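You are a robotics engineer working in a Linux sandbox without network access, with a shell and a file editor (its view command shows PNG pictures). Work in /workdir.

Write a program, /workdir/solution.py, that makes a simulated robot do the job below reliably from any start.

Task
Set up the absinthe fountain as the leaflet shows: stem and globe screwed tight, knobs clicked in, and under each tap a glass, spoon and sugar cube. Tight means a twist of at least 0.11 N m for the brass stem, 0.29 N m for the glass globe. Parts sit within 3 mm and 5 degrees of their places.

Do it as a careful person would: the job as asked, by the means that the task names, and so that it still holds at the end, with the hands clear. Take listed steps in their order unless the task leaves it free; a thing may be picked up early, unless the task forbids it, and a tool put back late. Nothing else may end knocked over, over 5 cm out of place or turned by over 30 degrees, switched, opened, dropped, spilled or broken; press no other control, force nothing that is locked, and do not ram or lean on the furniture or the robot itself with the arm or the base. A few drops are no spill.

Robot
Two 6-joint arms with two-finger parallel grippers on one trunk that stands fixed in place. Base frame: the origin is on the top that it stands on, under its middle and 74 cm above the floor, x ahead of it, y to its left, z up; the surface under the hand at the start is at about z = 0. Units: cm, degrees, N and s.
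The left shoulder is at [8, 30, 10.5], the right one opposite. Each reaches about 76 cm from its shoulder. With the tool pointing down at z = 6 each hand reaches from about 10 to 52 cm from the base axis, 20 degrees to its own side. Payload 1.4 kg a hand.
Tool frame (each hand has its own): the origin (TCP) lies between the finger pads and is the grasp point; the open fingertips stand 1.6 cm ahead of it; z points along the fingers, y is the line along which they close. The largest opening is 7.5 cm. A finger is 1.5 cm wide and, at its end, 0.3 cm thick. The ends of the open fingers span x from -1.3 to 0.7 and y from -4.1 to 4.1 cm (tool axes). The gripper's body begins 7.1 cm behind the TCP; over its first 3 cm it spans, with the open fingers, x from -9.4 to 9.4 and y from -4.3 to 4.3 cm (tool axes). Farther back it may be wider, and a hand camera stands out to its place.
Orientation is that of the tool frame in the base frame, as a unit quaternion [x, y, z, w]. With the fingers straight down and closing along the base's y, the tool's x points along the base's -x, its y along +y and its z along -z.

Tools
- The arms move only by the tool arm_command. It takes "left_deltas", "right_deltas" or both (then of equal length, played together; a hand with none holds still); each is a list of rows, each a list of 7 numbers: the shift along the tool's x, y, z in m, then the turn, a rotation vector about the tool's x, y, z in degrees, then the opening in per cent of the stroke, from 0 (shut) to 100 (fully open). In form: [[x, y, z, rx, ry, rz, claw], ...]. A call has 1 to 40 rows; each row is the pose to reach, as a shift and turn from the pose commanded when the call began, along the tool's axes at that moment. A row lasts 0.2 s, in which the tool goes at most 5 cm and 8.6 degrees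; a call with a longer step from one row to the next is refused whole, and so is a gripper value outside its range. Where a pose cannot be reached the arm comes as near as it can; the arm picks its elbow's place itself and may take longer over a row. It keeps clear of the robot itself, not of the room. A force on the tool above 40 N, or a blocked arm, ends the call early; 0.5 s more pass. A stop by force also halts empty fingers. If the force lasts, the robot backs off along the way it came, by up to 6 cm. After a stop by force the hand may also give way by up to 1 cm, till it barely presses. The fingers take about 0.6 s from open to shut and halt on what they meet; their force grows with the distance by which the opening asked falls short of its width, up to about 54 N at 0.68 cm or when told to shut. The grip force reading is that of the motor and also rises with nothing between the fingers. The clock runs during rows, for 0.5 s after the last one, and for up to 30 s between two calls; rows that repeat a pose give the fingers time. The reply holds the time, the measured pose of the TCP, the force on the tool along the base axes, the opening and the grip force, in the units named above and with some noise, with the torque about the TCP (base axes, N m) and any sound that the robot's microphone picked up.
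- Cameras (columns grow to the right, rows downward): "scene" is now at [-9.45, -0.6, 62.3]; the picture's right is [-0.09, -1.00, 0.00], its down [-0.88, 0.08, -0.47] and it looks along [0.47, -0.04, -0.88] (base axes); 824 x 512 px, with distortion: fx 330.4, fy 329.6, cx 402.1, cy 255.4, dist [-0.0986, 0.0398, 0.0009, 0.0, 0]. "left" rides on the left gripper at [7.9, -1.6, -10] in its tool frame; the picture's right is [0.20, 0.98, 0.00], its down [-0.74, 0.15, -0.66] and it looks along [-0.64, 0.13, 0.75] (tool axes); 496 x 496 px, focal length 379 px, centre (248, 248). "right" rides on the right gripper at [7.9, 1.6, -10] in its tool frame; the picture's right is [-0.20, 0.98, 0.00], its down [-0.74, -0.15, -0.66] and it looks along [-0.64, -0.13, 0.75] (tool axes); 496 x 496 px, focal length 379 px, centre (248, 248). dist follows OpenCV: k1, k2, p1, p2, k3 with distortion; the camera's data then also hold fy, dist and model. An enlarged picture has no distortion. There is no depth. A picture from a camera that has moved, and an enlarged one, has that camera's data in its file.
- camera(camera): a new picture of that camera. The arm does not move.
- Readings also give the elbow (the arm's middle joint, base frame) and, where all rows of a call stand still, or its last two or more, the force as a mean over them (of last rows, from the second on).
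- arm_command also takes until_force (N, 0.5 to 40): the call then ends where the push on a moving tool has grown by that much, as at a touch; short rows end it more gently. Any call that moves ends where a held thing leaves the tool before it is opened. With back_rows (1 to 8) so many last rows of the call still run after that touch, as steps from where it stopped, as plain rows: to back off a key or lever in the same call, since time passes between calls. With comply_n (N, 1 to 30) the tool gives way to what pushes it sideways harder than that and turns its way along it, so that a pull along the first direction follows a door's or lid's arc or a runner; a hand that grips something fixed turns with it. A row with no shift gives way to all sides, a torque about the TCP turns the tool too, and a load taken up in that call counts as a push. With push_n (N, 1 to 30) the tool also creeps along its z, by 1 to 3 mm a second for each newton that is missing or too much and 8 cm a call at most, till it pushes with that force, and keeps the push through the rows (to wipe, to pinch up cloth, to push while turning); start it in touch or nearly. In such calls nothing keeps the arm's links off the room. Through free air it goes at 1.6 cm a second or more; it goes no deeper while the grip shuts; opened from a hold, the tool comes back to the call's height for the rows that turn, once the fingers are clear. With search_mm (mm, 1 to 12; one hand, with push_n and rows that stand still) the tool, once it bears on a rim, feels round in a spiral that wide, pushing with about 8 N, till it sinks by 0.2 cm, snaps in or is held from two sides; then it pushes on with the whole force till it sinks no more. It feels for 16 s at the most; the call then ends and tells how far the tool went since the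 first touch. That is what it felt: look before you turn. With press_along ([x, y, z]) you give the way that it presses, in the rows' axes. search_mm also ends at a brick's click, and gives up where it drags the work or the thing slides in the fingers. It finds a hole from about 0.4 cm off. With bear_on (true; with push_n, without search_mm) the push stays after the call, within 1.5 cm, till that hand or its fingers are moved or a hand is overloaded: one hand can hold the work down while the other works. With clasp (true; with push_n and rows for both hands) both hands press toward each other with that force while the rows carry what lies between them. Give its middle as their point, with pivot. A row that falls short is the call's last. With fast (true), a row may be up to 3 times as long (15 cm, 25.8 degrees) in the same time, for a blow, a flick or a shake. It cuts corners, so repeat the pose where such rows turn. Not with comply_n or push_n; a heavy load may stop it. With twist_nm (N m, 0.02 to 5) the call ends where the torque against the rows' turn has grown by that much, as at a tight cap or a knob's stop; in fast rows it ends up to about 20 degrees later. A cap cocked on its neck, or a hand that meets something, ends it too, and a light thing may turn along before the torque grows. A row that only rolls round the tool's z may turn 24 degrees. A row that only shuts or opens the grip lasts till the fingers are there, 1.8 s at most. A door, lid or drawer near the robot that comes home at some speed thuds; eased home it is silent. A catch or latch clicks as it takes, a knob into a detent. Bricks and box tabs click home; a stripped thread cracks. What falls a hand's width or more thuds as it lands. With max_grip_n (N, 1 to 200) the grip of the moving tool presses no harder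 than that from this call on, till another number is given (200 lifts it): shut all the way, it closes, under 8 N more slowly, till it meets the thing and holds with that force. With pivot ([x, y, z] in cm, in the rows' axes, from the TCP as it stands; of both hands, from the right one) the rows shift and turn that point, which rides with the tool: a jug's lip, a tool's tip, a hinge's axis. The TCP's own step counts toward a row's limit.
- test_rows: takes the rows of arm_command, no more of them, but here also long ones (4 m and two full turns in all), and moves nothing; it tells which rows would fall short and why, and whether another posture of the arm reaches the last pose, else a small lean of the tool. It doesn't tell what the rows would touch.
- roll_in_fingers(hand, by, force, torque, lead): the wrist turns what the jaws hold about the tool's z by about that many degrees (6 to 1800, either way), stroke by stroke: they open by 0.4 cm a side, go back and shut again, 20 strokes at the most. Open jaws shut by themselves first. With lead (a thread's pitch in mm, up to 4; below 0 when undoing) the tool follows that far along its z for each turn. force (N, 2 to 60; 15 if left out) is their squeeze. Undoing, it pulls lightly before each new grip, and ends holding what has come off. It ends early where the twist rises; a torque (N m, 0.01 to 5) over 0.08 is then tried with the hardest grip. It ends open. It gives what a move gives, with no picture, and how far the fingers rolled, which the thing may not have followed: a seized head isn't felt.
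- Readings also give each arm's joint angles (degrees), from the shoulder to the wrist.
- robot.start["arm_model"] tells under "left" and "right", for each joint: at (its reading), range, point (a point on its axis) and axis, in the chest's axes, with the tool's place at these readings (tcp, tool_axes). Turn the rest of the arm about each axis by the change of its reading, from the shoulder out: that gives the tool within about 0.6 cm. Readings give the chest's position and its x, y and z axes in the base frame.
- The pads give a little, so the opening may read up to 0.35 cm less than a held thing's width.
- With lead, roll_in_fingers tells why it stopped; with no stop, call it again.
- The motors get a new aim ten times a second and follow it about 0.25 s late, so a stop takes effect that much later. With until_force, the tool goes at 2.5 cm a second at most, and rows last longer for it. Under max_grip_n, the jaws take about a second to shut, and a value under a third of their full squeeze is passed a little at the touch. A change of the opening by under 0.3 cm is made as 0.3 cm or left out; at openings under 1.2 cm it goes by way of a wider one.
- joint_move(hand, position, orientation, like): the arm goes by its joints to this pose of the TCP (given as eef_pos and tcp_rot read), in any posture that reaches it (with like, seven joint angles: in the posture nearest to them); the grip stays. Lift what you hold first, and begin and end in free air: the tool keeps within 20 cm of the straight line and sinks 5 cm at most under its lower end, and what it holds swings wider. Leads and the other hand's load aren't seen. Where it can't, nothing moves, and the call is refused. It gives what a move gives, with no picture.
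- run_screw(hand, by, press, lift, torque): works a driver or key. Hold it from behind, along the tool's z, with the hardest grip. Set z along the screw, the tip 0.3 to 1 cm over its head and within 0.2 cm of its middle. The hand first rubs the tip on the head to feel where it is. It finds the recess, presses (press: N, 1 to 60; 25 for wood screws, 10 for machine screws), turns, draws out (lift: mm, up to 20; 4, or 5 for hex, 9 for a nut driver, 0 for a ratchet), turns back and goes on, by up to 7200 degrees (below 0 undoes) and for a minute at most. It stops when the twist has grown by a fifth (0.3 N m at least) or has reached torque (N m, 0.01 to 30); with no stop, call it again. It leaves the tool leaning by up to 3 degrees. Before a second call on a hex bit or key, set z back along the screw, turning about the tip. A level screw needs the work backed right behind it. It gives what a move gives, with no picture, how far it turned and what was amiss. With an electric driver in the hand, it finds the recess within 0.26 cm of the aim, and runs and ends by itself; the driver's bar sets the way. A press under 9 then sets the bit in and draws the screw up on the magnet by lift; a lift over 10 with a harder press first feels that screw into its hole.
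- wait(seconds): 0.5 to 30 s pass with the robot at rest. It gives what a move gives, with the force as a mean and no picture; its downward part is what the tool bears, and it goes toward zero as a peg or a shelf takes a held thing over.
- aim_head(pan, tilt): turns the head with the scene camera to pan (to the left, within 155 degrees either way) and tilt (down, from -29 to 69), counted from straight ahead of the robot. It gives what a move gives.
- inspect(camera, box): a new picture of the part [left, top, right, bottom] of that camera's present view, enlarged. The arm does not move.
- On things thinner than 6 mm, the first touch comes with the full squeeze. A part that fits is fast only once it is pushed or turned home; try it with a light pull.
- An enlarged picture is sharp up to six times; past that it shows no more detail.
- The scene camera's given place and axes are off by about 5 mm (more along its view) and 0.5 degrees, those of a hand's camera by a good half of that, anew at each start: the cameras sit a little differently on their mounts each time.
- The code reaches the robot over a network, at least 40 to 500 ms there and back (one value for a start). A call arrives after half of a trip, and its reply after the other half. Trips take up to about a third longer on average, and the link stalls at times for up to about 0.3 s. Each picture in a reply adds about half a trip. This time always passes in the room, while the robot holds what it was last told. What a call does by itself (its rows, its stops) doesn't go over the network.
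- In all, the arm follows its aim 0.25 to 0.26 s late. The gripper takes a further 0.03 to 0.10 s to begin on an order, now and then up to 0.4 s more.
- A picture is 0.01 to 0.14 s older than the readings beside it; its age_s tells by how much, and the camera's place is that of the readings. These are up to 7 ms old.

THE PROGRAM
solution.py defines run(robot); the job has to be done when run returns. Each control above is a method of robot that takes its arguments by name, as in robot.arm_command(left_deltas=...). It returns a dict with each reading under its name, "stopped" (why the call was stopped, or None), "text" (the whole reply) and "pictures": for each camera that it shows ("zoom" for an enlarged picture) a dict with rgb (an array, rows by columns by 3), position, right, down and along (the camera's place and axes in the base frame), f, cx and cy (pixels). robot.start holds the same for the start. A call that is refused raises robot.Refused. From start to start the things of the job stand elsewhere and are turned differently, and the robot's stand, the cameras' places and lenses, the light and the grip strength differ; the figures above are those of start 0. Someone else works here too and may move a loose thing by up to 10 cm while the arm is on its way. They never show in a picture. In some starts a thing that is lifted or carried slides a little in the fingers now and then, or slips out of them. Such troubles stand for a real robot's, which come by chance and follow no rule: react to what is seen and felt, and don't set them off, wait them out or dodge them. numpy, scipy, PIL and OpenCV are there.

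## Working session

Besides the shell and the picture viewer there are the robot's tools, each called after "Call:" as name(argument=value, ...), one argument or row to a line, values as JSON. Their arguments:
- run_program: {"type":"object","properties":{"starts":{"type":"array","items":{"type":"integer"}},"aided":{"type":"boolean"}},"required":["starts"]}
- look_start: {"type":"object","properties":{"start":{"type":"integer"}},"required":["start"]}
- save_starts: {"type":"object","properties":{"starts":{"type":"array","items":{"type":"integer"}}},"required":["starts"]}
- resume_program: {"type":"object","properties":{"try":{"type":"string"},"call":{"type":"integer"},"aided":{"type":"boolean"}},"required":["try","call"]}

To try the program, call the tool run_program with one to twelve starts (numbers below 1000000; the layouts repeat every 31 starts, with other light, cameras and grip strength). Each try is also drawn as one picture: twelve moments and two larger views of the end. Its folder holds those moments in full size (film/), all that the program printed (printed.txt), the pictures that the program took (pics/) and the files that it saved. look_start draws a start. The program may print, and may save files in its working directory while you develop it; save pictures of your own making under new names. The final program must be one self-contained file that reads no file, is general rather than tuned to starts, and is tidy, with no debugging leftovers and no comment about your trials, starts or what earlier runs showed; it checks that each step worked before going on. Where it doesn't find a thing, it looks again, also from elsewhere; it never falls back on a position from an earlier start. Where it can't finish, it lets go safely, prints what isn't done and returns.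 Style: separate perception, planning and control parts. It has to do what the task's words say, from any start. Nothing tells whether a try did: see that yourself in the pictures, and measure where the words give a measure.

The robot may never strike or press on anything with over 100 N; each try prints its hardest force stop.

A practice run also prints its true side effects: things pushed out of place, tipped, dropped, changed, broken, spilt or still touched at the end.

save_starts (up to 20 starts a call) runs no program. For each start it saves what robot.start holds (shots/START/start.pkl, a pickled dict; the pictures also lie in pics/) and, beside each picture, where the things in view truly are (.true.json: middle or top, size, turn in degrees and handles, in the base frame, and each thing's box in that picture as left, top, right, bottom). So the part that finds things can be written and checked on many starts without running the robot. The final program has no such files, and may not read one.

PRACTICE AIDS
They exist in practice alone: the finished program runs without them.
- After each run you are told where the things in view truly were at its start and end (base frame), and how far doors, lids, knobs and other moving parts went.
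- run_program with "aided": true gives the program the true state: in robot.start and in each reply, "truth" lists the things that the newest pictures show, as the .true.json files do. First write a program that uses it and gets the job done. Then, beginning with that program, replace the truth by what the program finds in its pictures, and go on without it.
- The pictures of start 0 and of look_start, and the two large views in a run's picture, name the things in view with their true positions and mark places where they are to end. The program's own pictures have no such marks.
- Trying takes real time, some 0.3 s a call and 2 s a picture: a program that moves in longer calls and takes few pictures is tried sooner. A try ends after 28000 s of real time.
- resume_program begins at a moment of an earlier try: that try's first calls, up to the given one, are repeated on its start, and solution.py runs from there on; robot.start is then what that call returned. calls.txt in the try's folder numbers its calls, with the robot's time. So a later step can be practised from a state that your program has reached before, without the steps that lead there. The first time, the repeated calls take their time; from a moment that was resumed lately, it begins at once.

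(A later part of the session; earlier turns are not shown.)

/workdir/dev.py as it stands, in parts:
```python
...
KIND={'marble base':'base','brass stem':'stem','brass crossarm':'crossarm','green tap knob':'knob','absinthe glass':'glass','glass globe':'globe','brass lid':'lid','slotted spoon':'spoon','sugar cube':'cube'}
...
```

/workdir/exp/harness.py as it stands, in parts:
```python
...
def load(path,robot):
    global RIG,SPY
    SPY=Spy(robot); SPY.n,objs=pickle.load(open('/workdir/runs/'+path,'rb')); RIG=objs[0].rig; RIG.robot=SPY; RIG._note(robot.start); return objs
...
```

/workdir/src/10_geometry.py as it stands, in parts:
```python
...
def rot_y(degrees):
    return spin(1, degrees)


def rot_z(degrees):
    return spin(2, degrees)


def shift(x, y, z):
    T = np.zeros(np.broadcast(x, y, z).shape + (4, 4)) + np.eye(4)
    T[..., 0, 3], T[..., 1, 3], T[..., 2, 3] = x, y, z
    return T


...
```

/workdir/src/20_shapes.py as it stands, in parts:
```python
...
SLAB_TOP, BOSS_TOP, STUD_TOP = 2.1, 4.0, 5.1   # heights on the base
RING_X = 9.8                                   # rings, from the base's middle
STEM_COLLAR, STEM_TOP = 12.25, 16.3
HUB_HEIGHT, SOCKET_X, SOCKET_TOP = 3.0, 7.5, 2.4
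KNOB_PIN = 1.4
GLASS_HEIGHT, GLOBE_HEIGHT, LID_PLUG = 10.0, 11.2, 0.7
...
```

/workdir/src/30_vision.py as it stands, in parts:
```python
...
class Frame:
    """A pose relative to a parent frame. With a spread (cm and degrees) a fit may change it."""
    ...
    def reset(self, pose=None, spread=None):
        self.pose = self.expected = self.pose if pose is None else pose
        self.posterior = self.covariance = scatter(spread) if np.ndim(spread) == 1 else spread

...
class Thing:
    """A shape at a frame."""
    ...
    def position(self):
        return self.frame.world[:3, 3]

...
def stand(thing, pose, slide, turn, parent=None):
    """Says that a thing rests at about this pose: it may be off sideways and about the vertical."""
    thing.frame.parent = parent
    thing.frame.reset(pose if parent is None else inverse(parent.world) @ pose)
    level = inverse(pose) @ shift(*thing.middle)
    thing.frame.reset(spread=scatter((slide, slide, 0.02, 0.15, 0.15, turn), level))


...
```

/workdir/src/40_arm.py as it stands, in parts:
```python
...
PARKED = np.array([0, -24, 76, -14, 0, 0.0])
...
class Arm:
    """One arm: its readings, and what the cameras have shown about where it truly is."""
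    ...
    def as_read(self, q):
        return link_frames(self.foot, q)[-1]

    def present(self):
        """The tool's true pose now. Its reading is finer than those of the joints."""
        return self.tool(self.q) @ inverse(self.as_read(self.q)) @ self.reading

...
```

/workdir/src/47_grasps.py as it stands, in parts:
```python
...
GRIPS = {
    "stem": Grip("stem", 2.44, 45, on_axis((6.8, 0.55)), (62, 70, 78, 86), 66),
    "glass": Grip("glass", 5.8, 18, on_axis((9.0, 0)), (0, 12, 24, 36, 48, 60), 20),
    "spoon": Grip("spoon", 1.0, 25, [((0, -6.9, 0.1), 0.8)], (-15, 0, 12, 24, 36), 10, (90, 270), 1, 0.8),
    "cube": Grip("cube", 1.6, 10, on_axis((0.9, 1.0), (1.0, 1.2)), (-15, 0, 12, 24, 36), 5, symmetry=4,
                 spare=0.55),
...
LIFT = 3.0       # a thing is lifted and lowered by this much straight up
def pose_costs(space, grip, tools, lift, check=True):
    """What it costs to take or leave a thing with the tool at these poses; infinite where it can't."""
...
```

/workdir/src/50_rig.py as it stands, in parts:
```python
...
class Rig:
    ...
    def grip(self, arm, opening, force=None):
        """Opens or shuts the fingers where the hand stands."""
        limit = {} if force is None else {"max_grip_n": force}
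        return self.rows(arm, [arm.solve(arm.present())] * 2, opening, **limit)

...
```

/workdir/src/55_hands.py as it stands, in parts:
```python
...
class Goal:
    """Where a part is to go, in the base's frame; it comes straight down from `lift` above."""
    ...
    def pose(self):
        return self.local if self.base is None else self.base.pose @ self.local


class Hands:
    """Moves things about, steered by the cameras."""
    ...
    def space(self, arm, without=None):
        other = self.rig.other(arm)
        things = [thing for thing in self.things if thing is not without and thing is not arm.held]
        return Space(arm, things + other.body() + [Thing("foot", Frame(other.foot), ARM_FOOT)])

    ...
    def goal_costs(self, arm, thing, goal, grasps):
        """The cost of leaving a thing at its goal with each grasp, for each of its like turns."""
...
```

```bash
cd /workdir; cat src/45_room.py src/47_grasps.py src/50_rig.py
```

```text
# ------------------------------------------------------------------------------------------------
# Planning: clearance and paths
# ------------------------------------------------------------------------------------------------

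TRAVEL_GAP = 1.5     # kept from everything on the way
FAR = 4.0            # clearances are not told apart beyond this
POLE = Thing("pole", Frame(), Shape().solid(rod((0, 0, 0), (0, 0, 3), 6))
             .solid(np.vstack([rod((0, 0, 0), (0, 0, 30), 3.5), rod((-9, 0, 55), (-9, 0, 70), 9)])))
ARM_FOOT = Shape().solid(rod((0, 0, -10.5), (0, 0, 4), 5.5)).solid(box_corners((-6, 6), (-10, 10), (-10.5, -9)))


def link_balls():
    rows = []
    for link, a, b, radius in LINKS:
        count = int(norm(np.subtract(b, a)) / radius) + 2
        rows.append((link, np.linspace(a, b, count), np.full(count, radius)))
    return rows


LINK_BALLS = link_balls()


def distances(things, points, radii):
    """The least distance from each row of balls to the things and the table."""
    least = np.minimum((points[..., 2] - radii).min(-1), FAR)
    low, high = (points - radii[:, None]).min(1) - FAR, (points + radii[:, None]).max(1) + FAR
    for thing in things:
        corners = thing.corners()
        rows = np.flatnonzero(((low < corners.max(0)) & (high > corners.min(0))).all(1))
        if len(rows):
            local = apply(inverse(thing.pose), points[rows])
            outside = np.maximum(np.maximum(thing.shape.bounds[0] - local, local - thing.shape.bounds[1]), 0)
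            boxed = norm(outside) - radii
            row, ball = np.nonzero(boxed < least[rows, None].clip(0.01))
            found = thing.shape.distance(local[row, ball]) - radii[ball]
            np.minimum.at(least, rows[row], np.where(outside[row, ball].any(1),
                                                     np.maximum(found, boxed[row, ball]), found))
    return least


class Space:
    """The free space of one arm among things that stand still."""

    def __init__(self, arm, things):
        self.arm, self.things = arm, list(things) + [POLE]
        self.own_foot = Thing("foot", Frame(arm.foot), ARM_FOOT)

    def clearance(self, q, width, load=None):
        """For each posture, the least distance of the arm, and of a load's points, from anything."""
        q = np.atleast_2d(q)
        result = np.full(len(q), -9.0)
        good = joint_room(q) > 1.5
        if not good.any():
            return result
        frames = self.arm.links(q[good])
        balls = [finger_balls(round(width, 1)), hand_balls(self.arm.side)]
        balls = np.vstack(balls + ([] if load is None else [np.column_stack([load, np.zeros(len(load))])]))
        hand, radii = apply(frames[-1], balls[:, :3]), balls[:, 3]
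        links = [apply(frames[link], centres) for link, centres, _ in LINK_BALLS]
        limbs = np.concatenate([links[0][:, 2:]] + links[1:], 1)
        limb_radii = np.concatenate([r for _, _, r in LINK_BALLS])[2:]
        from_shoulder = apply(inverse(frames[1]), hand)
        from_shoulder[..., 2] -= from_shoulder[..., 2].clip(0, UPPER_ARM[2])
        result[good] = np.min([distances(self.things + [self.own_foot], hand, radii),
                               distances(self.things, limbs, limb_radii) - 0.5,
                               (norm(from_shoulder) - radii).min(1) - LINKS[0][3] - 1], 0)
        return result

    def shades(self, q, point, eye):
        """In which postures the arm hides a point from an eye."""
        frames, hand = self.arm.links(q), hand_balls(self.arm.side)
        centres = [apply(frames[-1], hand[:, :3])] + [apply(frames[link], c) for link, c, _ in LINK_BALLS]
        radii = np.concatenate([hand[:, 3]] + [r for _, _, r in LINK_BALLS])
        return (norm(np.cross(np.concatenate(centres, 1) - point, unit(eye - point))) < radii + 0.5).any(1)

    def levelled(self, q, upright):
        """Postures near q in which a way given in the tool frame points straight up."""
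        if upright is None:
            return q
        T = self.arm.tool(q)
        way = T[:, :3, :3] @ upright
        turn = unit(np.cross(way, UP)) * np.arccos(way[:, 2:].clip(-1, 1))
        T[:, :3, :3] = Rotation.from_rotvec(turn).as_matrix() @ T[:, :3, :3]
        return self.arm.solve(T)

    def leg(self, a, b, upright):
        """Postures from a to b, close enough together for a check."""
        share = np.linspace(0, 1, int(np.abs(b - a) @ [0.5, 0.5, 0.4, 0.25, 0.2, 0.12]) + 3)[:, None]
        q = a + share * (b - a)
        level = self.levelled(q, upright)
        return level + (1 - share) * (a - level[0]) + share * (b - level[-1])

    def path(self, start, goal, width, load=None, upright=None):
        """Legs of postures that lead from start to goal, or None."""
        random = np.random.default_rng(0)
        ends = np.array([start, goal])
        end_gaps = self.clearance(ends, width, load)
        end_points = self.arm.tool(ends)[:, :3, 3]

        def free(q):
            if not np.isfinite(q).all() or np.abs(np.diff(q, axis=0)).max() > 20:
                return False
            away = norm(self.arm.tool(q)[:, None, :3, 3] - end_points)
            needed = np.minimum((end_gaps - 0.15 + 0.25 * away).min(1), TRAVEL_GAP)
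            return (self.clearance(q, width, load) >= needed)[1:-1].all()

        if free(self.leg(start, goal, upright)):
            return [self.leg(start, goal, upright)]
        for count in (120, 400):
            share = random.random((3 * count, 1)) * 1.6 - 0.3
            nodes = start + share.clip(0, 1) * (goal - start)
            nodes += random.normal(size=nodes.shape) * random.random(share.shape) * [35, 25, 25, 35, 30, 30]
            nodes[:, 1] -= 25 * random.random(len(nodes))
            nodes = self.levelled(nodes.clip(LOWER + 4, UPPER - 4), upright)
            nodes = np.vstack([ends, nodes[self.clearance(nodes, width, load) > TRAVEL_GAP + 0.8][:count]])
            costs = norm((nodes[:, None] - nodes) * [1, 1, 0.8, 0.5, 0.4, 0.3])
            costs = costs + costs ** 2 / 300 + 12
            legs = {}
            for _ in range(count):
                before = dijkstra(costs, indices=1, return_predecessors=True)[1]
                if before[0] < 0:
                    break
                route = [0]
                while route[-1] != 1:
                    route.append(before[route[-1]])
                for i, j in zip(route, route[1:]):
                    if (i, j) not in legs:
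                        leg = self.leg(nodes[i], nodes[j], upright)
                        if not free(leg):
                            costs[i, j] = costs[j, i] = np.inf
                            break
                        legs[i, j] = leg
                else:
                    return [legs[pair] for pair in zip(route, route[1:])]
        return None


# ------------------------------------------------------------------------------------------------
# Planning: grasps
# ------------------------------------------------------------------------------------------------

class Grip:
    """The ways to take hold of one kind of thing: tool poses in the thing's frame.

    Each row of `poses` is one grasp, repeated for all the turns that leave the thing looking the same.
    """

    def __init__(self, kind, width, force, spots, tilts, best_tilt, ways=(0,), symmetry=36, spare=0.9):
        self.width, self.force, self.opening = width, force, min(OPENING, width + 2 * spare)
        self.turns = rot_z(np.arange(symmetry) * 360 / symmetry)
        shut, opened = finger_balls(width), np.vstack([finger_balls(self.opening), hand_balls(1)])
        poses, costs = [], []
        for (spot, depth), tilt, way in itertools.product(spots, tilts, ways):
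            pose = shift(*spot) @ rot_z(way) @ rot_y(180 - tilt) @ shift(0, 0, -depth)
            gaps = [(SHAPES[kind].distance(apply(pose, b[:, :3])) - b[:, 3]).min() for b in (shut, opened)]
            if gaps[0] > -0.1 and gaps[1] > 0.2:
                poses.append(self.turns @ pose)
                costs.append(abs(tilt - best_tilt) / 30 + depth)
        self.poses, self.costs = np.array(poses), np.array(costs)


def on_axis(*pairs):
    """Spots on a thing's axis: their heights, and how far ahead of the grasp point they lie."""
    return [((0, 0, height), depth) for height, depth in pairs]


GRIPS = {
    "stem": Grip("stem", 2.44, 45, on_axis((6.8, 0.55)), (62, 70, 78, 86), 66),
    "glass": Grip("glass", 5.8, 18, on_axis((9.0, 0)), (0, 12, 24, 36, 48, 60), 20),
    "spoon": Grip("spoon", 1.0, 25, [((0, -6.9, 0.1), 0.8)], (-15, 0, 12, 24, 36), 10, (90, 270), 1, 0.8),
    "cube": Grip("cube", 1.6, 10, on_axis((0.9, 1.0), (1.0, 1.2)), (-15, 0, 12, 24, 36), 5, symmetry=4,
                 spare=0.55),
    "crossarm": Grip("crossarm", 3.3, 40, on_axis((1.9, 0.3), (2.5, 1.1)), (20, 30, 40, 50), 35,
                     range(0, 180, 15), 2),
    "knob": Grip("knob", 1.76, 45, on_axis((2.7, 1.05)), (56, 64, 72, 80), 64, spare=0.7),
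    "globe": Grip("globe", 5.4, 40, on_axis((10.5, 0.5)), (40, 50, 60, 70, 80), 62),
    "lid": Grip("lid", 1.56, 35, on_axis((3.15, 0.95)), (20, 30, 40, 48, 54), 40),
}
BACK_OFF = 5.0   # the open hand comes and goes by this much along its fingers
LIFT = 3.0       # a thing is lifted and lowered by this much straight up


def pose_costs(space, grip, tools, lift, check=True):
    """What it costs to take or leave a thing with the tool at these poses; infinite where it can't."""
    shape, tools = tools.shape[:-2], tools.reshape(-1, 4, 4)
    costs, alive = np.zeros(len(tools)), np.arange(len(tools))
    stages = [(0, 0, grip.opening, 0.12), (0, lift, grip.width, 0.7), (BACK_OFF, 0, grip.opening, 0.7)]
    if check:
        stages += [(BACK_OFF / 2, 0, grip.opening, 0.3), (0, lift / 2, grip.width, 0.3)]
    for back, up, width, needed in stages:
        q = space.arm.solve(shift(0, 0, up) @ tools[alive] @ shift(0, 0, -back))
        room = joint_room(q)
        good = (room > 3.5) & (np.abs(q[:, 4]) < 78)
        alive, q = alive[good], q[good]
        costs[alive] += 2.5 / room[good] + (q[:, 4] / 130) ** 2
        if check and len(alive):
            gaps = space.clearance(q, width)
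            costs[alive] += 0.3 * np.maximum(2 - gaps, 0)
            alive = alive[gaps > needed]
    result = np.full(len(tools), np.inf)
    result[alive] = costs[alive]
    return result.reshape(shape)


# ------------------------------------------------------------------------------------------------
# Control: moves and pictures
# ------------------------------------------------------------------------------------------------

class Setback(Exception):
    """A move or a look did not go as planned."""


class Rig:
    """The robot's controls, with the arms' models and the head camera's calibration."""

    def __init__(self, robot):
        self.robot = robot
        self.arms = [Arm("left", 1), Arm("right", -1)]
        self.head_error, self.home_pan = np.eye(4), None
        self._note(robot.start)
        self.head_picture = robot.start["pictures"]["scene"]
        self.head_pose = camera_pose(self.head_picture)
        for arm in self.arms:
            arm.picture = robot.start["pictures"][arm.name]
            arm.mount = inverse(arm.reading) @ camera_pose(arm.picture)
            arm.lens.reset(arm.mount, (0.3, 0.25))

    def _note(self, reply):
        self.pan, self.tilt = reply["head pan, tilt"]
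        for arm in self.arms:
            arm.read(reply)

    def call(self, control, **arguments):
        try:
            reply = getattr(self.robot, control)(**arguments)
        except self.robot.Refused as refusal:
            raise Setback(f"{control} was refused: {refusal}") from None
        if "left_eef_pos" in reply:
            self._note(reply)
        return reply

    def other(self, arm):
        return self.arms[arm is self.arms[0]]

    # Moves

    def rows(self, arm, postures, openings=None, **options):
        """Plays postures as rows from where the arm stands; openings are in cm."""
        openings = np.broadcast_to(arm.opening if openings is None else openings, len(postures))
        back = inverse(arm.as_read(arm.solve(arm.present())))
        rows = []
        for T, opening in zip(back @ arm.as_read(np.array(postures)), openings):
            twist = to_twist(T)
            rows.append([*(twist[:3] / 100), *np.degrees(twist[3:]), min(100, 100 * opening / OPENING)])
        if not np.isfinite(rows).all():
            raise Setback("a pose is out of reach")
        arm.opening = float(openings[-1])
        return self.call("arm_command", **{arm.name + "_deltas": np.array(rows).tolist()}, **options)

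    def follow(self, arm, legs, pace=1.0, rest=1, opening=None):
        """Moves along legs of postures, easing in and out of each."""
        timed = []
        for leg in legs:
            T = arm.as_read(leg)
            turns = Rotation.from_matrix(np.swapaxes(T[:-1, :3, :3], 1, 2) @ T[1:, :3, :3]).magnitude()
            efforts = np.maximum(norm(np.diff(T[:, :3, 3], axis=0)) / 3.6, np.degrees(turns) / 7) / pace
            effort = np.concatenate([[0], np.cumsum(efforts + 1e-6)])
            pieces = math.ceil(effort[-1] / 32)
            count = math.ceil(effort[-1] / pieces) + 2
            speeds = np.minimum(np.minimum(np.arange(1, count + 1), np.arange(count, 0, -1)), 3)
            for piece in range(pieces):
                marks = (piece + np.cumsum(speeds) / speeds.sum()) * effort[-1] / pieces
                timed.append(list(np.column_stack([np.interp(marks, effort, joint) for joint in leg.T])))
        timed[-1] += timed[-1][-1:] * rest
        while timed:
            postures = timed.pop(0)
            while timed and len(postures) + len(timed[0]) <= 40:
                postures += timed.pop(0)
            stopped = self.rows(arm, postures, opening)["stopped"]
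            if stopped:
                raise Setback(f"the {arm.name} arm was stopped: {stopped}")

    def line(self, arm, target, step=0.5, turn=2.0):
        """Postures along the straight way from the tool's present pose to a target."""
        start = arm.present()
        postures = arm.solve(np.array([start] + straight(start, target, step, turn)))
        if joint_room(postures).min() < -1:
            raise Setback("a straight move is out of reach")
        return postures

    def glide(self, arm, target, pace=0.35, within=None):
        """Moves the tool straight to a pose and, if asked, trims it to within so many cm."""
        self.follow(arm, [self.line(arm, target)], pace)
        for _ in range(4) if within else ():
            distance, angle = gap(arm.present(), target)
            if distance < within and angle < 6 * within:
                break
            self.rows(arm, [arm.solve(target)] * 2)

    def grip(self, arm, opening, force=None):
        """Opens or shuts the fingers where the hand stands."""
        limit = {} if force is None else {"max_grip_n": force}
        return self.rows(arm, [arm.solve(arm.present())] * 2, opening, **limit)

    # Pictures

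    def aim_head(self, pan, tilt):
        if abs(pan - self.pan) + abs(tilt - self.tilt) > 1:
            self.call("aim_head", pan=float(pan), tilt=float(tilt))
            self.head_picture = self.call("camera", camera="scene")["pictures"]["scene"]
            self.head_pose = camera_pose(self.head_picture)

    def head_frame(self):
        """The head camera's pose. Its calibration holds best at the pan where it was made."""
        if self.home_pan is None:
            return Frame(self.head_pose @ self.head_error, (0.5, 0.5, 1.0, 0.5, 0.5, 0.5))
        return Frame(self.head_pose @ self.head_error, [0.03 + 0.007 * abs(self.pan - self.home_pan)] * 2)

    def _enlarged(self, camera, picture, pose, points, margin):
        """A picture of the part of a camera's view that holds the points, or None if they are outside."""
        size = np.array(picture["rgb"].shape[1::-1])
        low, high = 0 * size, size
        if points is not None:
            local = apply(inverse(pose), points)
            flat = local[:, :2] / np.maximum(local[:, 2:], 1)
            k1, k2 = picture.get("dist", (0, 0))[:2]
            square = (flat * flat).sum(1, keepdims=True).clip(0, 2.5)
            pixels = flat * (1 + k1 * square + k2 * square ** 2) * picture["f"] + [picture["cx"], picture["cy"]]
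            pad = margin * picture["f"] / max(norm(local).mean(), 1)
            low, high = np.maximum(pixels.min(0) - pad, 0), np.minimum(pixels.max(0) + pad, size)
            if (high - low).min() < 4:
                return None
            half = max(((high - low) / size).max(), 1 / 6) * size / 2
            centre = np.clip((low + high) / 2, half, size - half)
            low, high = centre - half, centre + half
        return self.call("inspect", camera=camera, box=[int(round(v)) for v in (*low, *high)])["pictures"]["zoom"]

    def head_view(self, frame, points=None, margin=1.5):
        """A view from the head, enlarged round the points, or None."""
        picture = self._enlarged("scene", self.head_picture, frame.world, points, margin)
        if picture is None:
            return None
        blockers = [thing for arm in self.arms for thing in arm.body()]
        return View(picture, Frame(inverse(self.head_pose) @ camera_pose(picture), None, frame), blockers)

    def hand_view(self, arm, points=None, margin=1.5):
        """A view from a hand, enlarged round the points if there are any, or None."""
        if points is None:
            picture = self.call("camera", camera=arm.name)["pictures"][arm.name]
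        else:
            picture = self._enlarged(arm.name, arm.picture, arm.lens.world, points, margin)
        if picture is None:
            return None
        frame = Frame(inverse(arm.reading @ arm.mount) @ camera_pose(picture), None, arm.lens)
        return View(picture, frame, [arm.hand, arm.fingers()] + self.other(arm).body())

    def park_both(self):
        """Folds both arms back from the start, out of the head camera's way."""
        for posture in (RAISED, PARKED):
            for arm in self.arms:
                self.follow(arm, [np.linspace(arm.q, posture, 20)])
```

```bash
cd /workdir; cat src/55_hands.py exp/harness.py exp/e6.py dev.py build.py
```

```text
# ------------------------------------------------------------------------------------------------
# Control: looking, taking, carrying and letting go
# ------------------------------------------------------------------------------------------------

class Goal:
    """Where a part is to go, in the base's frame; it comes straight down from `lift` above."""

    def __init__(self, base, pose, lift=LIFT, stroke=0):
        self.base, self.local, self.lift, self.stroke = base, pose, lift, stroke

    @property
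    def pose(self):
        return self.local if self.base is None else self.base.pose @ self.local


class Hands:
    """Moves things about, steered by the cameras."""

    def __init__(self, rig, things):
        self.rig, self.things = rig, things
        self.base = next(thing for thing in things if thing.kind == "base")
        self.calibrated = set()

    def space(self, arm, without=None):
        other = self.rig.other(arm)
        things = [thing for thing in self.things if thing is not without and thing is not arm.held]
        return Space(arm, things + other.body() + [Thing("foot", Frame(other.foot), ARM_FOOT)])

    # Looking

    def look(self, arm, wanted, points=None, head=True):
        """Fits the wanted things, and with them the hand's true pose, to new pictures."""
        arm.loosen()
        arm.lens.reset(spread=(0.02, 0.05))
        views = [self.rig.hand_view(arm)]
        if head and points is not None:
            views.append(self.rig.head_view(self.rig.head_frame(), points))
        fit = Fit([(view, thing) for view in views if view for thing in wanted], self.things)
        arm.learn()
        arm.lens.reset(arm.lens.expected)
        for thing in wanted:
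            if thing.frame.covariance is not None and thing is not self.base:
                thing.frame.reset(spread=thing.frame.posterior + scatter((0.02, 0.1)))
        self.base.frame.reset(self.base.frame.expected, self.base.frame.covariance)
        return fit

    def calibrate(self, arm):
        """Finds the hand camera's place from the fingers, and the arm's errors from views of the base."""
        random = np.random.default_rng(0)
        count, centre = 4000, self.base.middle
        tools = (rot_z(random.uniform(-180, 180, count)) @ rot_y(random.uniform(115, 185, count))
                 @ rot_z(random.normal(0, 12, count)))
        sight = tools[:, :3, :3] @ arm.mount[:3, :3] @ unit([0, -0.33, 1])
        reach = random.uniform(24, 60, count)
        tools[:, :3, 3] = centre - reach[:, None] * sight - tools[:, :3, :3] @ arm.mount[:3, 3]
        q = arm.solve(tools)
        good = (self.space(arm).clearance(q, OPENING) > 3.4) & (joint_room(q) > 6) & (sight[:, 2] < -0.3)
        q = q[good][np.argsort(reach[good])[:60]]
        visited, fingers = [], []
        for _ in range(5) if len(q) else ():
            apart = [norm(q - v) for v in visited] or [-norm(q - q.mean(0))]
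            visited.append(q[np.min(apart, 0).argmax()])
            self.travel(arm, visited[-1], opening=OPENING)
            arm.lens.reset(arm.lens.pose, (0.3, 0.25))
            view = self.rig.hand_view(arm)
            view.blockers = [arm.hand]
            if Fit([(view, arm.fingers())]).traces:
                fingers.append(to_twist(inverse(arm.mount) @ arm.lens.pose))
            arm.lens.reset(arm.mount @ from_twist(np.median(fingers or [np.zeros(6)], 0)))
            self.look(arm, [self.base])
        self.calibrated.add(arm)

    # Moving

    def travel(self, arm, goal, level=False, opening=None, pace=1.0):
        """Goes to a posture by a clear way; `level` keeps the held thing upright."""
        load = upright = None
        width = arm.width if arm.held else max(arm.width, opening or 0)
        if arm.held:
            load = apply(arm.held.frame.pose, arm.held.shape.skin)
            upright = arm.held.frame.pose[:3, 2] if level else None
        legs = self.space(arm).path(arm.solve(arm.present()), goal, width, load, upright)
        if legs is None:
            raise Setback(f"the {arm.name} arm has no clear way")
        self.rig.follow(arm, legs, pace, 3, opening)

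    def park(self, arm):
        if norm(arm.q - PARKED) > 8:
            self.travel(arm, PARKED)

    def bring_out(self, arm):
        self.park(self.rig.other(arm))
        if arm not in self.calibrated:
            self.calibrate(arm)

    def goal_costs(self, arm, thing, goal, grasps):
        """The cost of leaving a thing at its goal with each grasp, for each of its like turns."""
        space, grip, tools = self.space(arm, thing), GRIPS[thing.kind], goal.pose @ grasps
        costs = pose_costs(space, grip, tools, goal.lift)
        if goal.stroke:
            steps = [np.roll(np.isfinite(costs), k, 1) for k in range(1, 13)]
            run = np.cumprod(steps, 0).sum(0)
            costs = np.where(run >= goal.stroke, costs + 0.15 * (12 - run), np.inf)
        good = np.isfinite(costs)
        if good.any():
            q = arm.solve(tools[good])
            costs[good] += 1.5 * space.shades(q, goal.pose[:3, 3], self.rig.head_pose[:3, 3])
        return costs

    def choose(self, thing, goal):
        """The best arm and grasp to take a thing to its goal in one go, or None."""
        grip, options = GRIPS[thing.kind], []
        for arm in self.rig.arms:
            here = pose_costs(self.space(arm, thing), grip, thing.pose @ grip.poses, LIFT)
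            if np.isfinite(here).any():
                total = here.min(1) + self.goal_costs(arm, thing, goal, grip.poses).min(1) + grip.costs
                best = total.argmin()
                options.append((total[best], arm, grip.poses[best, here[best].argmin()]))
        cost, arm, grasp = min(options, key=lambda option: option[0], default=(np.inf, None, None))
        return (arm, grasp) if np.isfinite(cost) else None

    def take(self, thing, arm, grasp):
        """Takes a thing with a grasp and lifts it."""
        grip = GRIPS[thing.kind]
        self.bring_out(arm)
        self.travel(arm, arm.solve(thing.pose @ grasp @ shift(0, 0, -BACK_OFF)), opening=grip.opening)
        if not self.look(arm, [thing], thing.corners()).support(thing):
            raise Setback(f"the {thing.kind} is not where it was")
        self.rig.glide(arm, thing.pose @ grasp @ shift(0, 0, -BACK_OFF / 2))
        self.rig.glide(arm, thing.pose @ grasp, 0.25, 0.1)
        self.rig.grip(arm, 0, grip.force)
        if abs(arm.width - grip.width + 0.1) > 0.45:
            raise Setback(f"the fingers did not close on the {thing.kind}")
        arm.held = thing
        thing.frame.pose, thing.frame.parent = inverse(arm.present()) @ thing.pose, arm.frame
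        self.doubt_hold(arm, 0.2, 3)
        self.rig.glide(arm, shift(0, 0, LIFT) @ arm.present())

    def doubt_hold(self, arm, slide, turn):
        """Lets the next fit move the held thing in the fingers."""
        frame = arm.held.frame
        frame.reset(spread=scatter((slide, 0.1, slide, 1 + turn / 4, turn, 1 + turn / 4), inverse(frame.pose)))

    def carry(self, arm, goal):
        """Carries the held thing to above its goal, and returns the goal's pose as turned for the hand."""
        thing, grip = arm.held, GRIPS[arm.held.kind]
        grasp = inverse(thing.frame.pose)
        costs = self.goal_costs(arm, thing, goal, (grip.turns @ grasp)[None])[0]
        if not np.isfinite(costs).any():
            raise Setback(f"the {thing.kind} cannot be put in place as it is held")
        turned = Goal(goal.base, goal.local @ grip.turns[costs.argmin()], goal.lift, goal.stroke)
        level = max(lean(thing.pose), lean(goal.pose)) < 20
        self.travel(arm, arm.solve(shift(0, 0, goal.lift) @ turned.pose @ grasp), level, pace=0.7)
        self.doubt_hold(arm, 0.3, 5)
        return turned

    def line_up(self, arm, goal, height, guides, within=0.08):
        """Brings the held thing to this height straight above its goal, as the cameras show it."""
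        thing = arm.held
        for attempt in range(7):
            points = np.vstack([thing.corners(), apply(goal.pose, thing.shape.corners)])
            fit = self.look(arm, [thing] + guides, points)
            if not fit.support(thing):
                raise Setback(f"the {thing.kind} is not seen in the hand")
            aim = shift(0, 0, height) @ goal.pose
            distance, angle = gap(thing.pose, aim)
            if norm((thing.position - aim[:3, 3]) * [1, 1, 0.3]) < within * (1 + attempt / 6) and angle < 1.2:
                return
            self.rig.glide(arm, aim @ inverse(thing.frame.pose), 0.25, 0.06)
        raise Setback(f"the {thing.kind} could not be lined up")

# ---- development harness ----
import pickle,os,time,sys,traceback
np.set_printoptions(precision=2,suppress=True,linewidth=200)
KIND={'marble base':'base','brass stem':'stem','brass crossarm':'crossarm','green tap knob':'knob','absinthe glass':'glass','glass globe':'globe','brass lid':'lid','slotted spoon':'spoon','sugar cube':'cube','small wooden block':'block','spoon rest':'rest','sugar dish':'dish','pick block':'pick block'}
class Spy:
    def __init__(s,robot): s.r=robot; s.start=robot.start; s.Refused=robot.Refused; s.n=0; s.truth=[]; s.last=robot.start; s.verbose=False
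    def __getattr__(s,name):
        if name.startswith('__'): raise AttributeError(name)
        def f(**k):
            s.n+=1; r=getattr(s.r,name)(**k); s.last=r
            if r.get('truth'): s.truth=r['truth']
            if r.get('stopped'): print(f'   [{s.n}] stopped:',r['stopped'])
            if 'sound' in r and r['sound']: print(f'   [{s.n}] sound:',r['sound'])
            return r
        return f
def draw(view,things,others=()):
    im=view.rgb.copy()
    for th in things:
        t=Trace(view,th,list(others)+list(things),300)
        if len(t):
            for p,r in zip(view.project(t.points())[0]-.5,t.rim): cv2.circle(im,(int(p[0]*16),int(p[1]*16)),11,(0,255,255) if r else (255,0,255),-1,cv2.LINE_AA,4)
    return im
_Fit=Fit; SPY=None; T0=time.time()
class Fit(_Fit):
    quiet=False
    def __init__(s,pairs,others=(),**k):
        before={id(t):t.pose for _,t in pairs}; t0=time.time()
        super().__init__(pairs,others,**k)
        if SPY is None or Fit.quiet: return
        views=list({id(v):v for v,_ in pairs}.values()); os.makedirs('fits',exist_ok=True)
        ims=[draw(v,[t for w,t in pairs if w is v],s.others) for v in views[:3]]; h=max(i.shape[0] for i in ims)
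        cv2.imwrite(f'fits/{SPY.n:04d}.jpg',np.hstack([np.pad(i,((0,h-i.shape[0]),(0,0),(0,0))) for i in ims])[...,::-1])
        things=list({id(t):t for _,t in pairs}.values())
        print(f'   [{SPY.n}] fit {time.time()-t0:.1f}s',*[f"{t.kind} {'/'.join('%.2f'%s.support(t,v) for v in views)} moved {gap(before[id(t)],t.pose)[0]:.2f},{gap(before[id(t)],t.pose)[1]:.1f};" for t in things],*[f'tool {to_twist(inverse(a.frame.expected)@a.frame.pose)*[1,1,1,57,57,57]}' for a in RIG.arms if a.frame in s.frames])
def true_things(robot,rig):
    s=int(os.getcwd().split('start')[-1])%31
    truth=pickle.load(open(f'/workdir/data/survey{s}.pkl','rb'))[0]; things=[]
    for t in truth:
        k=KIND.get(t['name']); c=np.array(t['centre'])
        if k is None: continue
        if k in('stem','knob'): T=shift(*c)@rot_z(t['yaw'])@rot_y(t['tilt'])@shift(0,0,-t['size'][2]/2)
        else: T=shift(c[0],c[1],t['foot_top_z'][0])@rot_z(t['yaw'])@shift(0,2.38*(k=='spoon'),0)
        th=Thing(k,Frame()); stand(th,T,.1,1); things.append(th)
    y0=[t.position[1] for t in things if t.kind=='block'][0]
    things.append(Thing('leaflet',Frame(shift(53,y0+22.5,0))))
    base=[t for t in things if t.kind=='base'][0]; base.frame.reset(spread=(.02,.05))
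    rig.aim_head(heading(base.position-[-3,0,0]),55); F=rig.head_frame()
    Fit([(rig.head_view(F,base.corners()),base)]); rig.head_error=inverse(rig.head_pose)@F.pose; rig.home_pan=rig.pan; base.frame.reset(base.frame.expected,(.02,.05))
    Fit.quiet=True
    for th in things:
        if th.kind=='knob':
            V=rig.head_view(rig.head_frame(),th.corners()); best=(0,th.pose); c=th.middle
            for yaw in range(0,360,30) if V else ():
                stand(th,shift(*c)@rot_z(yaw)@rot_y(93)@shift(0,0,-1.8),.15,12); sp=Fit([(V,th)]).support(th)
                if sp>best[0]: best=(sp,th.pose)
            stand(th,best[1],.1,2)
    Fit.quiet=False
    return things
def save(name,*objs):
    r=RIG.robot; RIG.robot=None; pickle.dump((SPY.n,objs),open(f'{name}.pkl','wb')); RIG.robot=r; print(f'   [{SPY.n}] checkpoint',name)
def load(path,robot):
    global RIG,SPY
    SPY=Spy(robot); SPY.n,objs=pickle.load(open('/workdir/runs/'+path,'rb')); RIG=objs[0].rig; RIG.robot=SPY; RIG._note(robot.start); return objs
def begin(robot):
    global RIG,SPY
    SPY=Spy(robot); RIG=Rig(SPY); RIG.park_both(); return Hands(RIG,true_things(robot,RIG))
def tr(name):
    SPY.camera(camera='scene'); return [(t['centre'],t['yaw'],t['tilt']) for t in SPY.truth if name in t['name']]
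def feel(arm,r,tag=''):
    n=arm.name; print(f'   [{SPY.n}] {tag} tcp',arm.present()[:3,3],'F',r.get(n+'_mean force',r[n+'_contact_force']),'M',r[n+'_torque'],'w',arm.width,r[n+'_finger_force'])
if __name__ not in sys.modules or sys.modules[__name__].__dict__ is not globals():
    import types; _m=types.ModuleType(__name__); sys.modules[__name__]=_m; _m.__getattr__=lambda n: globals()[n] if n in globals() else (_ for _ in ()).throw(AttributeError(n))
def run(robot):
    H=begin(robot); stem=[t for t in H.things if t.kind=='stem'][0]
    goal=Goal(H.base,shift(0,0,STUD_TOP),LIFT,6)
    t=time.time(); arm,grasp=H.choose(stem,goal); print(arm.name,grasp,time.time()-t)
    H.take(stem,arm,grasp); print('error',arm.error,'lens',to_twist(inverse(arm.mount)@arm.lens.pose)); print(SPY.last['text'])
    H.look(arm,[stem],stem.corners()); print(stem.middle,tr('stem'))
    g=H.carry(arm,goal)
    H.line_up(arm,g,.6,[H.base]); print(stem.middle,lean(stem.pose),tr('stem'),H.base.position)
    save('a',H,arm,stem,g)
"""development helpers: load the sources into one namespace"""
import glob, pickle, time, os, sys
import numpy as np
np.set_printoptions(precision=2,suppress=True,linewidth=200)
for _f in sorted(glob.glob('/workdir/src/[0-9]*.py')):
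    exec(compile(open(_f).read(),_f,'exec'),globals())
from PIL import Image
from mont import mont
KIND={'marble base':'base','brass stem':'stem','brass crossarm':'crossarm','green tap knob':'knob','absinthe glass':'glass','glass globe':'globe','brass lid':'lid','slotted spoon':'spoon','sugar cube':'cube'}
def draw(view,things,others=(),scale=1,color=None):
    im=cv2.resize(view.rgb,None,fx=scale,fy=scale,interpolation=cv2.INTER_CUBIC)
    for th in things:
        t=Trace(view,th,list(others)+list(things),400)
        if not len(t): continue
        for p,r in zip(view.project(t.points())[0]*scale-.5,t.rim):
            cv2.circle(im,(int(p[0]*16),int(p[1]*16)),12,color or ((0,255,255) if r else (255,0,255)),-1,cv2.LINE_AA,4)
    return im
def true_pose(t):
    k=KIND[t['name']]; c=np.array(t['centre'],float)
    if k in('stem','knob'): return None
    T=shift(c[0],c[1],c[2]-t['size'][2]/2 if t['foot_top_z'][0]>.2 else 0)@rot_z(t['yaw'])
    return T@shift(0,2.38,0) if k=='spoon' else T
"""build.py [extra files]: solution.py = sources (+ development extras)"""
import glob,sys
open('/workdir/solution.py','w').write(''.join(open(f).read() for f in sorted(glob.glob('/workdir/src/[0-9]*.py'))+sys.argv[1:]))
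```

```bash
cd /workdir; ls start0/pics pics | head -60; ls runs; cat mont.py; python - <<'E'
import pickle
for s in range(16):
    t=pickle.load(open(f'data/survey{s}.pkl','rb'))[0]
    print(s,'|',' '.join(f"{x['name'].split()[-1]}({x['centre'][0]:.0f},{x['centre'][1]:.0f};{x['yaw']:.0f})" for x in t))
E
```

```text
pics:
a.png
b.png
g1.pkl
lf.png
m0.png
m1.png
m2.png
m3.png

start0/pics:
000_left.json
000_left.png
000_right.json
000_right.png
000_scene.json
000_scene.png
001_start0
003_start2
004_start2
005_start2
006_start1
006_start10
006_start3
007_start3
008_start3
009_start0
009_start5
010_start1
010_start2
010_start3
010_start4
010_start6
010_start7
010_start8
011_start10
011_start11
011_start12
011_start13
011_start14
011_start15
011_start9
012_start10
import sys
from PIL import Image, ImageDraw
def mont(files,out,cols=2,w=824):
    ims=[Image.open(f).convert('RGB') if isinstance(f,str) else Image.fromarray(f) for f in files]
    ims=[i.resize((w,int(i.height*w/i.width)),Image.LANCZOS) if i.width!=w else i for i in ims]
    h=max(i.height for i in ims); rows=(len(ims)+cols-1)//cols
    M=Image.new('RGB',(cols*w,rows*h))
    for k,i in enumerate(ims):
        M.paste(i,((k%cols)*w,(k//cols)*h))
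        ImageDraw.Draw(M).text(((k%cols)*w+3,(k//cols)*h+3),files[k].split('/')[-1][:-4] if isinstance(files[k],str) else str(k),fill=(255,255,0))
    M.save(out)
if __name__=='__main__':
    mont(sys.argv[4:],sys.argv[1],int(sys.argv[2]),int(sys.argv[3]))
0 | base(24,-12;123) lid(44,15;40) glass(26,36;-99) spoon(43,-19;-15) cube(44,3;-74) glass(35,26;-146) spoon(49,-21;-15) cube(46,-1;-64) stem(54,-36;14) knob(34,-42;171) knob(43,-8;90) globe(32,12;-153) block(40,-32;0) rest(47,-19;-105) block(34,51;0) pick(26,51;90) crossarm(20,-44;134)
1 | base(24,-2;86) crossarm(17,-46;73) lid(40,26;-124) glass(51,31;-65) spoon(41,-19;-15) cube(37,0;-67) glass(14,20;-170) spoon(46,-20;-15) cube(39,-4;-57) stem(38,-41;-150) knob(12,-9;-140) knob(28,-35;-75) globe(46,14;14) block(40,-32;0) rest(44,-18;-105) block(34,51;0) pick(34,51;90)
2 | base(32,12;-94) crossarm(27,-20;-92) lid(36,33;-38) glass(23,35;62) spoon(44,-1;5) cube(47,18;-87) glass(13,51;-136) spoon(49,-0;5) cube(48,14;-77) stem(14,1;-97) knob(34,-32;-76) knob(18,14;-77) globe(48,46;120) dish(47,16;-82) block(40,-12;0) leaflet(64,11;-89)
3 | base(33,-6;-89) crossarm(35,-47;7) lid(37,32;31) glass(25,15;17) spoon(43,-18;5) cube(45,-0;-83) glass(26,34;7) spoon(49,-18;5) cube(46,-4;-73) stem(23,-21;87) knob(16,-10;-121) knob(26,-36;-55) globe(46,15;15) block(40,-32;0) rest(46,-17;-85) block(34,51;0)
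4 | base(20,-8;108) crossarm(41,-51;34) lid(21,29;180) glass(19,18;47) spoon(45,-21;-6) cube(37,4;-110) glass(32,17;-47) spoon(50,-22;-6) cube(36,-1;-100) stem(23,-34;-27) knob(26,-26;-82) knob(34,-10;-144) globe(48,21;-19) block(40,-32;0) rest(48,-20;-96) block(34,51;0) pick(34,51;90) pick(30,51;90)
5 | base(32,24;-94) crossarm(45,-23;-31) lid(33,46;-26) glass(18,17;-45) spoon(43,12;4) cube(46,31;-103) glass(15,43;73) spoon(49,13;4) cube(46,27;-93) stem(14,1;69) knob(46,-12;-22) knob(28,2;-64) dish(46,29;-98) rest(46,14;-86) leaflet(63,18;-89) block(40,-2;0) globe(42,58;-85)
6 | base(30,18;-94) crossarm(53,-13;-164) lid(29,61;-78) glass(12,18;169) spoon(44,10;-7) cube(43,37;-90) glass(24,49;-62) spoon(50,10;-7) cube(44,33;-80) stem(18,-5;19) knob(31,-1;-108) knob(34,-8;-40) dish(44,35;-85) rest(47,11;-97) leaflet(64,22;-90) block(40,-2;0) globe(45,57;30)
7 | base(33,-19;-90) crossarm(31,-56;-168) lid(34,20;158) glass(21,0;22) spoon(43,-27;-11) cube(45,-5;-82) glass(21,17;-95) spoon(49,-28;-11) cube(46,-9;-72) knob(15,-20;-130) knob(21,-30;19) globe(39,8;178) rest(46,-26;-101) pick(38,41;90) pick(42,41;90) pick(34,41;90) stem(21,-42;172) pick(30,41;90) pick(26,41;90)
8 | base(33,11;-89) crossarm(42,-26;78) lid(28,56;-22) glass(20,13;-107) spoon(43,2;0) cube(47,22;-88) glass(20,45;-75) spoon(49,2;0) cube(48,18;-78) stem(16,-2;60) knob(24,-12;-147) knob(42,12;-156) globe(34,40;-32) dish(48,20;-83) block(40,-12;0) rest(46,3;-90)
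9 | base(15,2;-88) crossarm(45,-38;88) lid(40,37;-64) glass(28,-0;-155) spoon(41,-10;22) cube(48,16;-97) glass(15,22;74) spoon(47,-7;22) cube(48,11;-87) stem(29,-11;-136) knob(29,-32;-61) knob(22,-25;-95) globe(33,13;-29) block(40,-22;0) dish(48,13;-92) rest(44,-7;-68)
10 | base(32,2;-85) crossarm(47,-33;170) lid(44,21;91) glass(24,24;120) spoon(43,-10;-1) cube(48,11;-93) glass(10,8;-110) spoon(49,-10;-1) cube(48,6;-83) stem(15,-13;-98) knob(30,-29;84) knob(25,-18;167) globe(25,36;16) block(40,-22;0) rest(46,-9;-91) dish(48,8;-88)
11 | base(23,-50;0) crossarm(12,-73;146) lid(53,-18;2) glass(28,-8;-173) cube(41,-30;-63) glass(21,-35;-119) spoon(50,-58;1) cube(44,-33;-53) stem(32,-65;175) knob(24,-90;73) knob(14,-61;-143) globe(26,-19;-164) dish(43,-31;-58) stand(30,35;-90) pick(42,11;90) pick(38,11;90) spoon(44,-58;1) pick(34,11;90) pick(30,11;90)
12 | base(23,-4;177) crossarm(32,-45;-156) lid(38,10;93) glass(48,22;-94) spoon(43,-19;-10) cube(43,2;-102) glass(22,15;-151) spoon(48,-20;-10) cube(43,-3;-92) stem(20,-17;143) knob(32,-24;-112) knob(32,-18;-13) globe(25,28;10) block(40,-32;0) rest(46,-18;-100) block(34,51;0) pick(34,51;90) pick(38,51;90)
13 | base(19,21;-92) crossarm(40,-21;78) lid(56,52;-41) glass(34,41;32) spoon(42,13;-2) cube(39,30;-79) glass(19,47;114) spoon(48,13;-2) cube(40,25;-69) stem(30,-3;102) knob(12,4;-78) knob(30,28;154) globe(25,60;-114) dish(39,27;-74) rest(45,14;-92) leaflet(64,24;-92)
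14 | base(34,4;-91) crossarm(34,-28;174) lid(15,14;-39) glass(30,24;116) spoon(44,-6;3) cube(48,15;-94) spoon(50,-6;3) cube(48,10;-84) stem(14,0;-109) knob(54,-23;47) globe(41,27;85) block(40,-22;0) dish(48,13;-89) rest(47,-5;-87) pick(34,61;90) block(34,61;0) knob(15,-34;-58) glass(20,40;-111)
15 | base(32,-10;-90) crossarm(19,-48;125) lid(20,24;-152) glass(34,38;-70) spoon(42,-16;7) cube(46,7;-95) glass(12,1;-62) spoon(48,-15;7) cube(46,2;-85) stem(18,-15;59) knob(38,-45;-1) knob(24,-30;-157) globe(36,19;-164) block(40,-32;0) rest(45,-14;-83) block(34,51;0)
```

View /workdir/start0/pics/000_scene.png

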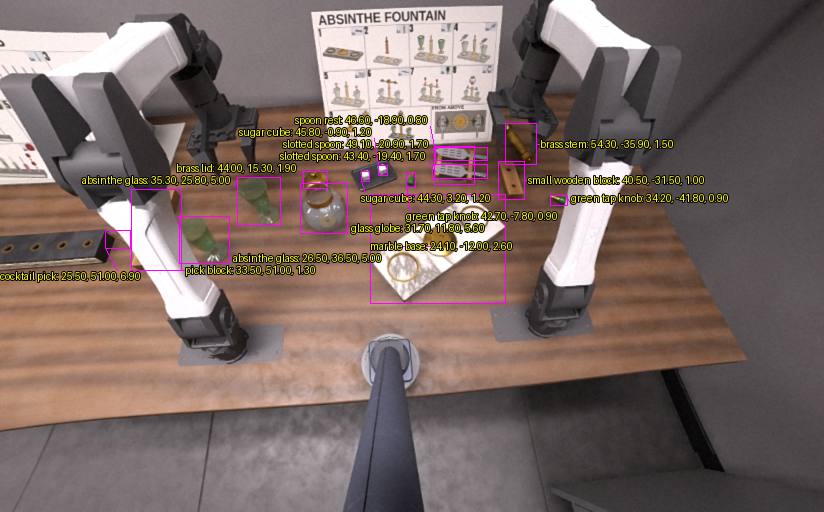

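```bash
cd /workdir; cat > exp/world.py <<'E'
from dev import *
KIND.update({'small wooden block':'block','spoon rest':'rest','sugar dish':'dish','pick block':'pick block'})
class FakeRig:
    def __init__(s):
        s.arms=[Arm('left',1),Arm('right',-1)]; s.head_pose=shift(-9,0,62)
        for a in s.arms:
            a.q=PARKED.copy(); a.reading=a.as_read(a.q); a.width=7.5; a.frame.reset(a.present())
    def other(s,a): return s.arms[a is s.arms[0]]
def world(s):
    truth=pickle.load(open(f'/workdir/data/survey{s}.pkl','rb'))[0]; things=[]
    for t in truth:
        k=KIND.get(t['name']); c=np.array(t['centre'])
        if k is None: continue
        if k in('stem','knob'): T=shift(*c)@rot_z(t['yaw'])@rot_y(t['tilt'])@shift(0,0,-t['size'][2]/2)
        else: T=shift(c[0],c[1],t['foot_top_z'][0])@rot_z(t['yaw'])@shift(0,2.38*(k=='spoon'),0)
        th=Thing(k,Frame()); stand(th,T,.1,1); things.append(th)
    b=[t.position[1] for t in things if t.kind=='block']
    things.append(Thing('leaflet',Frame(shift(53,(b[0] if b else -71.5)+22.5,0))))
    return things
def goals(base,flip=0):
    R=rot_z(flip); top=BOSS_TOP+STEM_COLLAR
    g=[('stem',shift(0,0,STUD_TOP),6,shift(0,0,BOSS_TOP))]
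    for x in(-1,1): g.append(('glass',shift(x*RING_X,0,SLAB_TOP),0,None))
    for x in(-1,1): g.append(('spoon',R@shift(x*RING_X,0,SLAB_TOP+GLASS_HEIGHT),0,None))
    for x in(-1,1): g.append(('cube',shift(x*RING_X,0,SLAB_TOP+GLASS_HEIGHT+.2),0,None))
    g.append(('crossarm',shift(0,0,top),0,None))
    for x in(-1,1): g.append(('knob',shift(x*SOCKET_X,0,top+SOCKET_TOP-KNOB_PIN),0,None))
    g.append(('globe',shift(0,0,BOSS_TOP+STEM_TOP),4,shift(0,0,top+3)))
    g.append(('lid',shift(0,0,top+3+GLOBE_HEIGHT-LID_PLUG),0,None))
    return g
E
cat > exp/feas1.py <<'E'
from world import *
for k,g in GRIPS.items(): print(k,g.poses.shape)
for s in range(16):
    rig=FakeRig(); H=Hands(rig,world(s)); done=[]; out=[]
    for kind,P,stroke,final in goals(H.base):
        goal=Goal(H.base,P,5 if kind=='crossarm' else LIFT,stroke)
        th=[t for t in H.things if t.kind==kind and t not in done]
        if not th: out.append(kind+':?'); continue
        th=th[0]; grip=GRIPS[kind]; txt=''
        for arm in rig.arms:
            here=np.isfinite(pose_costs(H.space(arm,th),grip,th.pose@grip.poses,LIFT)).any(1)
            there=np.isfinite(H.goal_costs(arm,th,goal,grip.poses)).any(1)
            txt+=('X' if (here&there).any() else 'b' if here.any() and there.any() else 'p' if here.any() else 'g' if there.any() else '-')
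        out.append(f'{kind[:4]}:{txt}'); done.append(th); th.frame.reset(H.base.pose@(P if final is None else final))
    print('%2d'%s,H.base.position[:2].round(),*out)
E
time PYTHONPATH=$PYTHONPATH:exp:. python exp/feas1.py
```

```text
stem (4, 36, 4, 4)
glass (6, 36, 4, 4)
spoon (10, 1, 4, 4)
cube (10, 4, 4, 4)
crossarm (71, 2, 4, 4)
knob (4, 36, 4, 4)
globe (5, 36, 4, 4)
lid (5, 36, 4, 4)
 0 [ 24. -12.] stem:g- glas:Xg glas:XX spoo:-b spoo:-X cube:XX cube:XX cros:gX knob:gg knob:gg glob:XX lid:Xg
 1 [24. -2.] stem:-g glas:Xg glas:XX spoo:gb spoo:gb cube:bX cube:gX cros:gX knob:gg knob:gX glob:XX lid:Xg
 2 [32. 12.] stem:Xg glas:XX glas:Xg spoo:bp spoo:bX cube:X- cube:Xg cros:XX knob:gX knob:gg glob:Xg lid:X-
 3 [33. -6.] stem:gX glas:XX glas:XX spoo:gX spoo:-X cube:bX cube:XX cros:gX knob:gg knob:gX glob:XX lid:XX
 4 [20. -8.] stem:gp glas:XX glas:XX spoo:-X spoo:-b cube:XX cube:Xb cros:gX knob:gX knob:gg glob:XX lid:bX
 5 [32. 24.] stem:-X glas:Xp glas:Xg spoo:bp spoo:b- cube:X- cube:Xg cros:bp knob:gg knob:gX glob:Xg lid:X-
 6 [30. 18.] stem:pX glas:XX glas:Xg spoo:bp spoo:bp cube:X- cube:Xg cros:bX knob:gg knob:gX glob:Xg lid:X-
 7 [ 33. -19.] stem:-g glas:XX glas:XX spoo:gX spoo:-X cube:gX cube:-X cros:gX knob:gg knob:gg glob:XX lid:pX
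 8 [33. 11.] stem:gX glas:XX glas:Xg spoo:bp spoo:bX cube:X- cube:Xg cros:XX knob:gg knob:gg glob:Xg lid:X-
 9 [15.  2.] stem:-g glas:XX glas:XX spoo:pp spoo:pp cube:Xg cube:Xg cros:gX knob:gX knob:gX glob:XX lid:Xg
10 [32.  2.] stem:-g glas:XX glas:XX spoo:bX spoo:-X cube:XX cube:XX cros:gX knob:gX knob:XX glob:XX lid:Xg
11 [ 23. -50.] stem:-- glas:pX glas:pX spoo:-X spoo:-X cube:-X cube:-X cros:-X knob:-g knob:-X glob:pX lid:pX
12 [23. -4.] stem:-X glas:XX glas:XX spoo:gb spoo:gX cube:XX cube:XX cros:gX knob:gX knob:gX glob:XX lid:XX
13 [19. 21.] stem:-X glas:X- glas:Xg spoo:pp spoo:-p cube:p- cube:Xg cros:pX knob:pg knob:-g glob:pg lid:--
14 [34.  4.] stem:Xg glas:XX glas:Xg spoo:bp spoo:gX cube:Xg cube:bg cros:XX knob:gg knob:gg glob:XX lid:XX
15 [ 32. -10.] stem:gX glas:Xg glas:XX spoo:gX spoo:-X cube:XX cube:pX cros:gX knob:gg knob:gg glob:XX lid:pX
real	0m16.471s
user	0m16.538s
sys	0m0.401s
```

```bash
cd /workdir; python build.py exp/harness.py exp/e6.py
```

```text
(no output)
```

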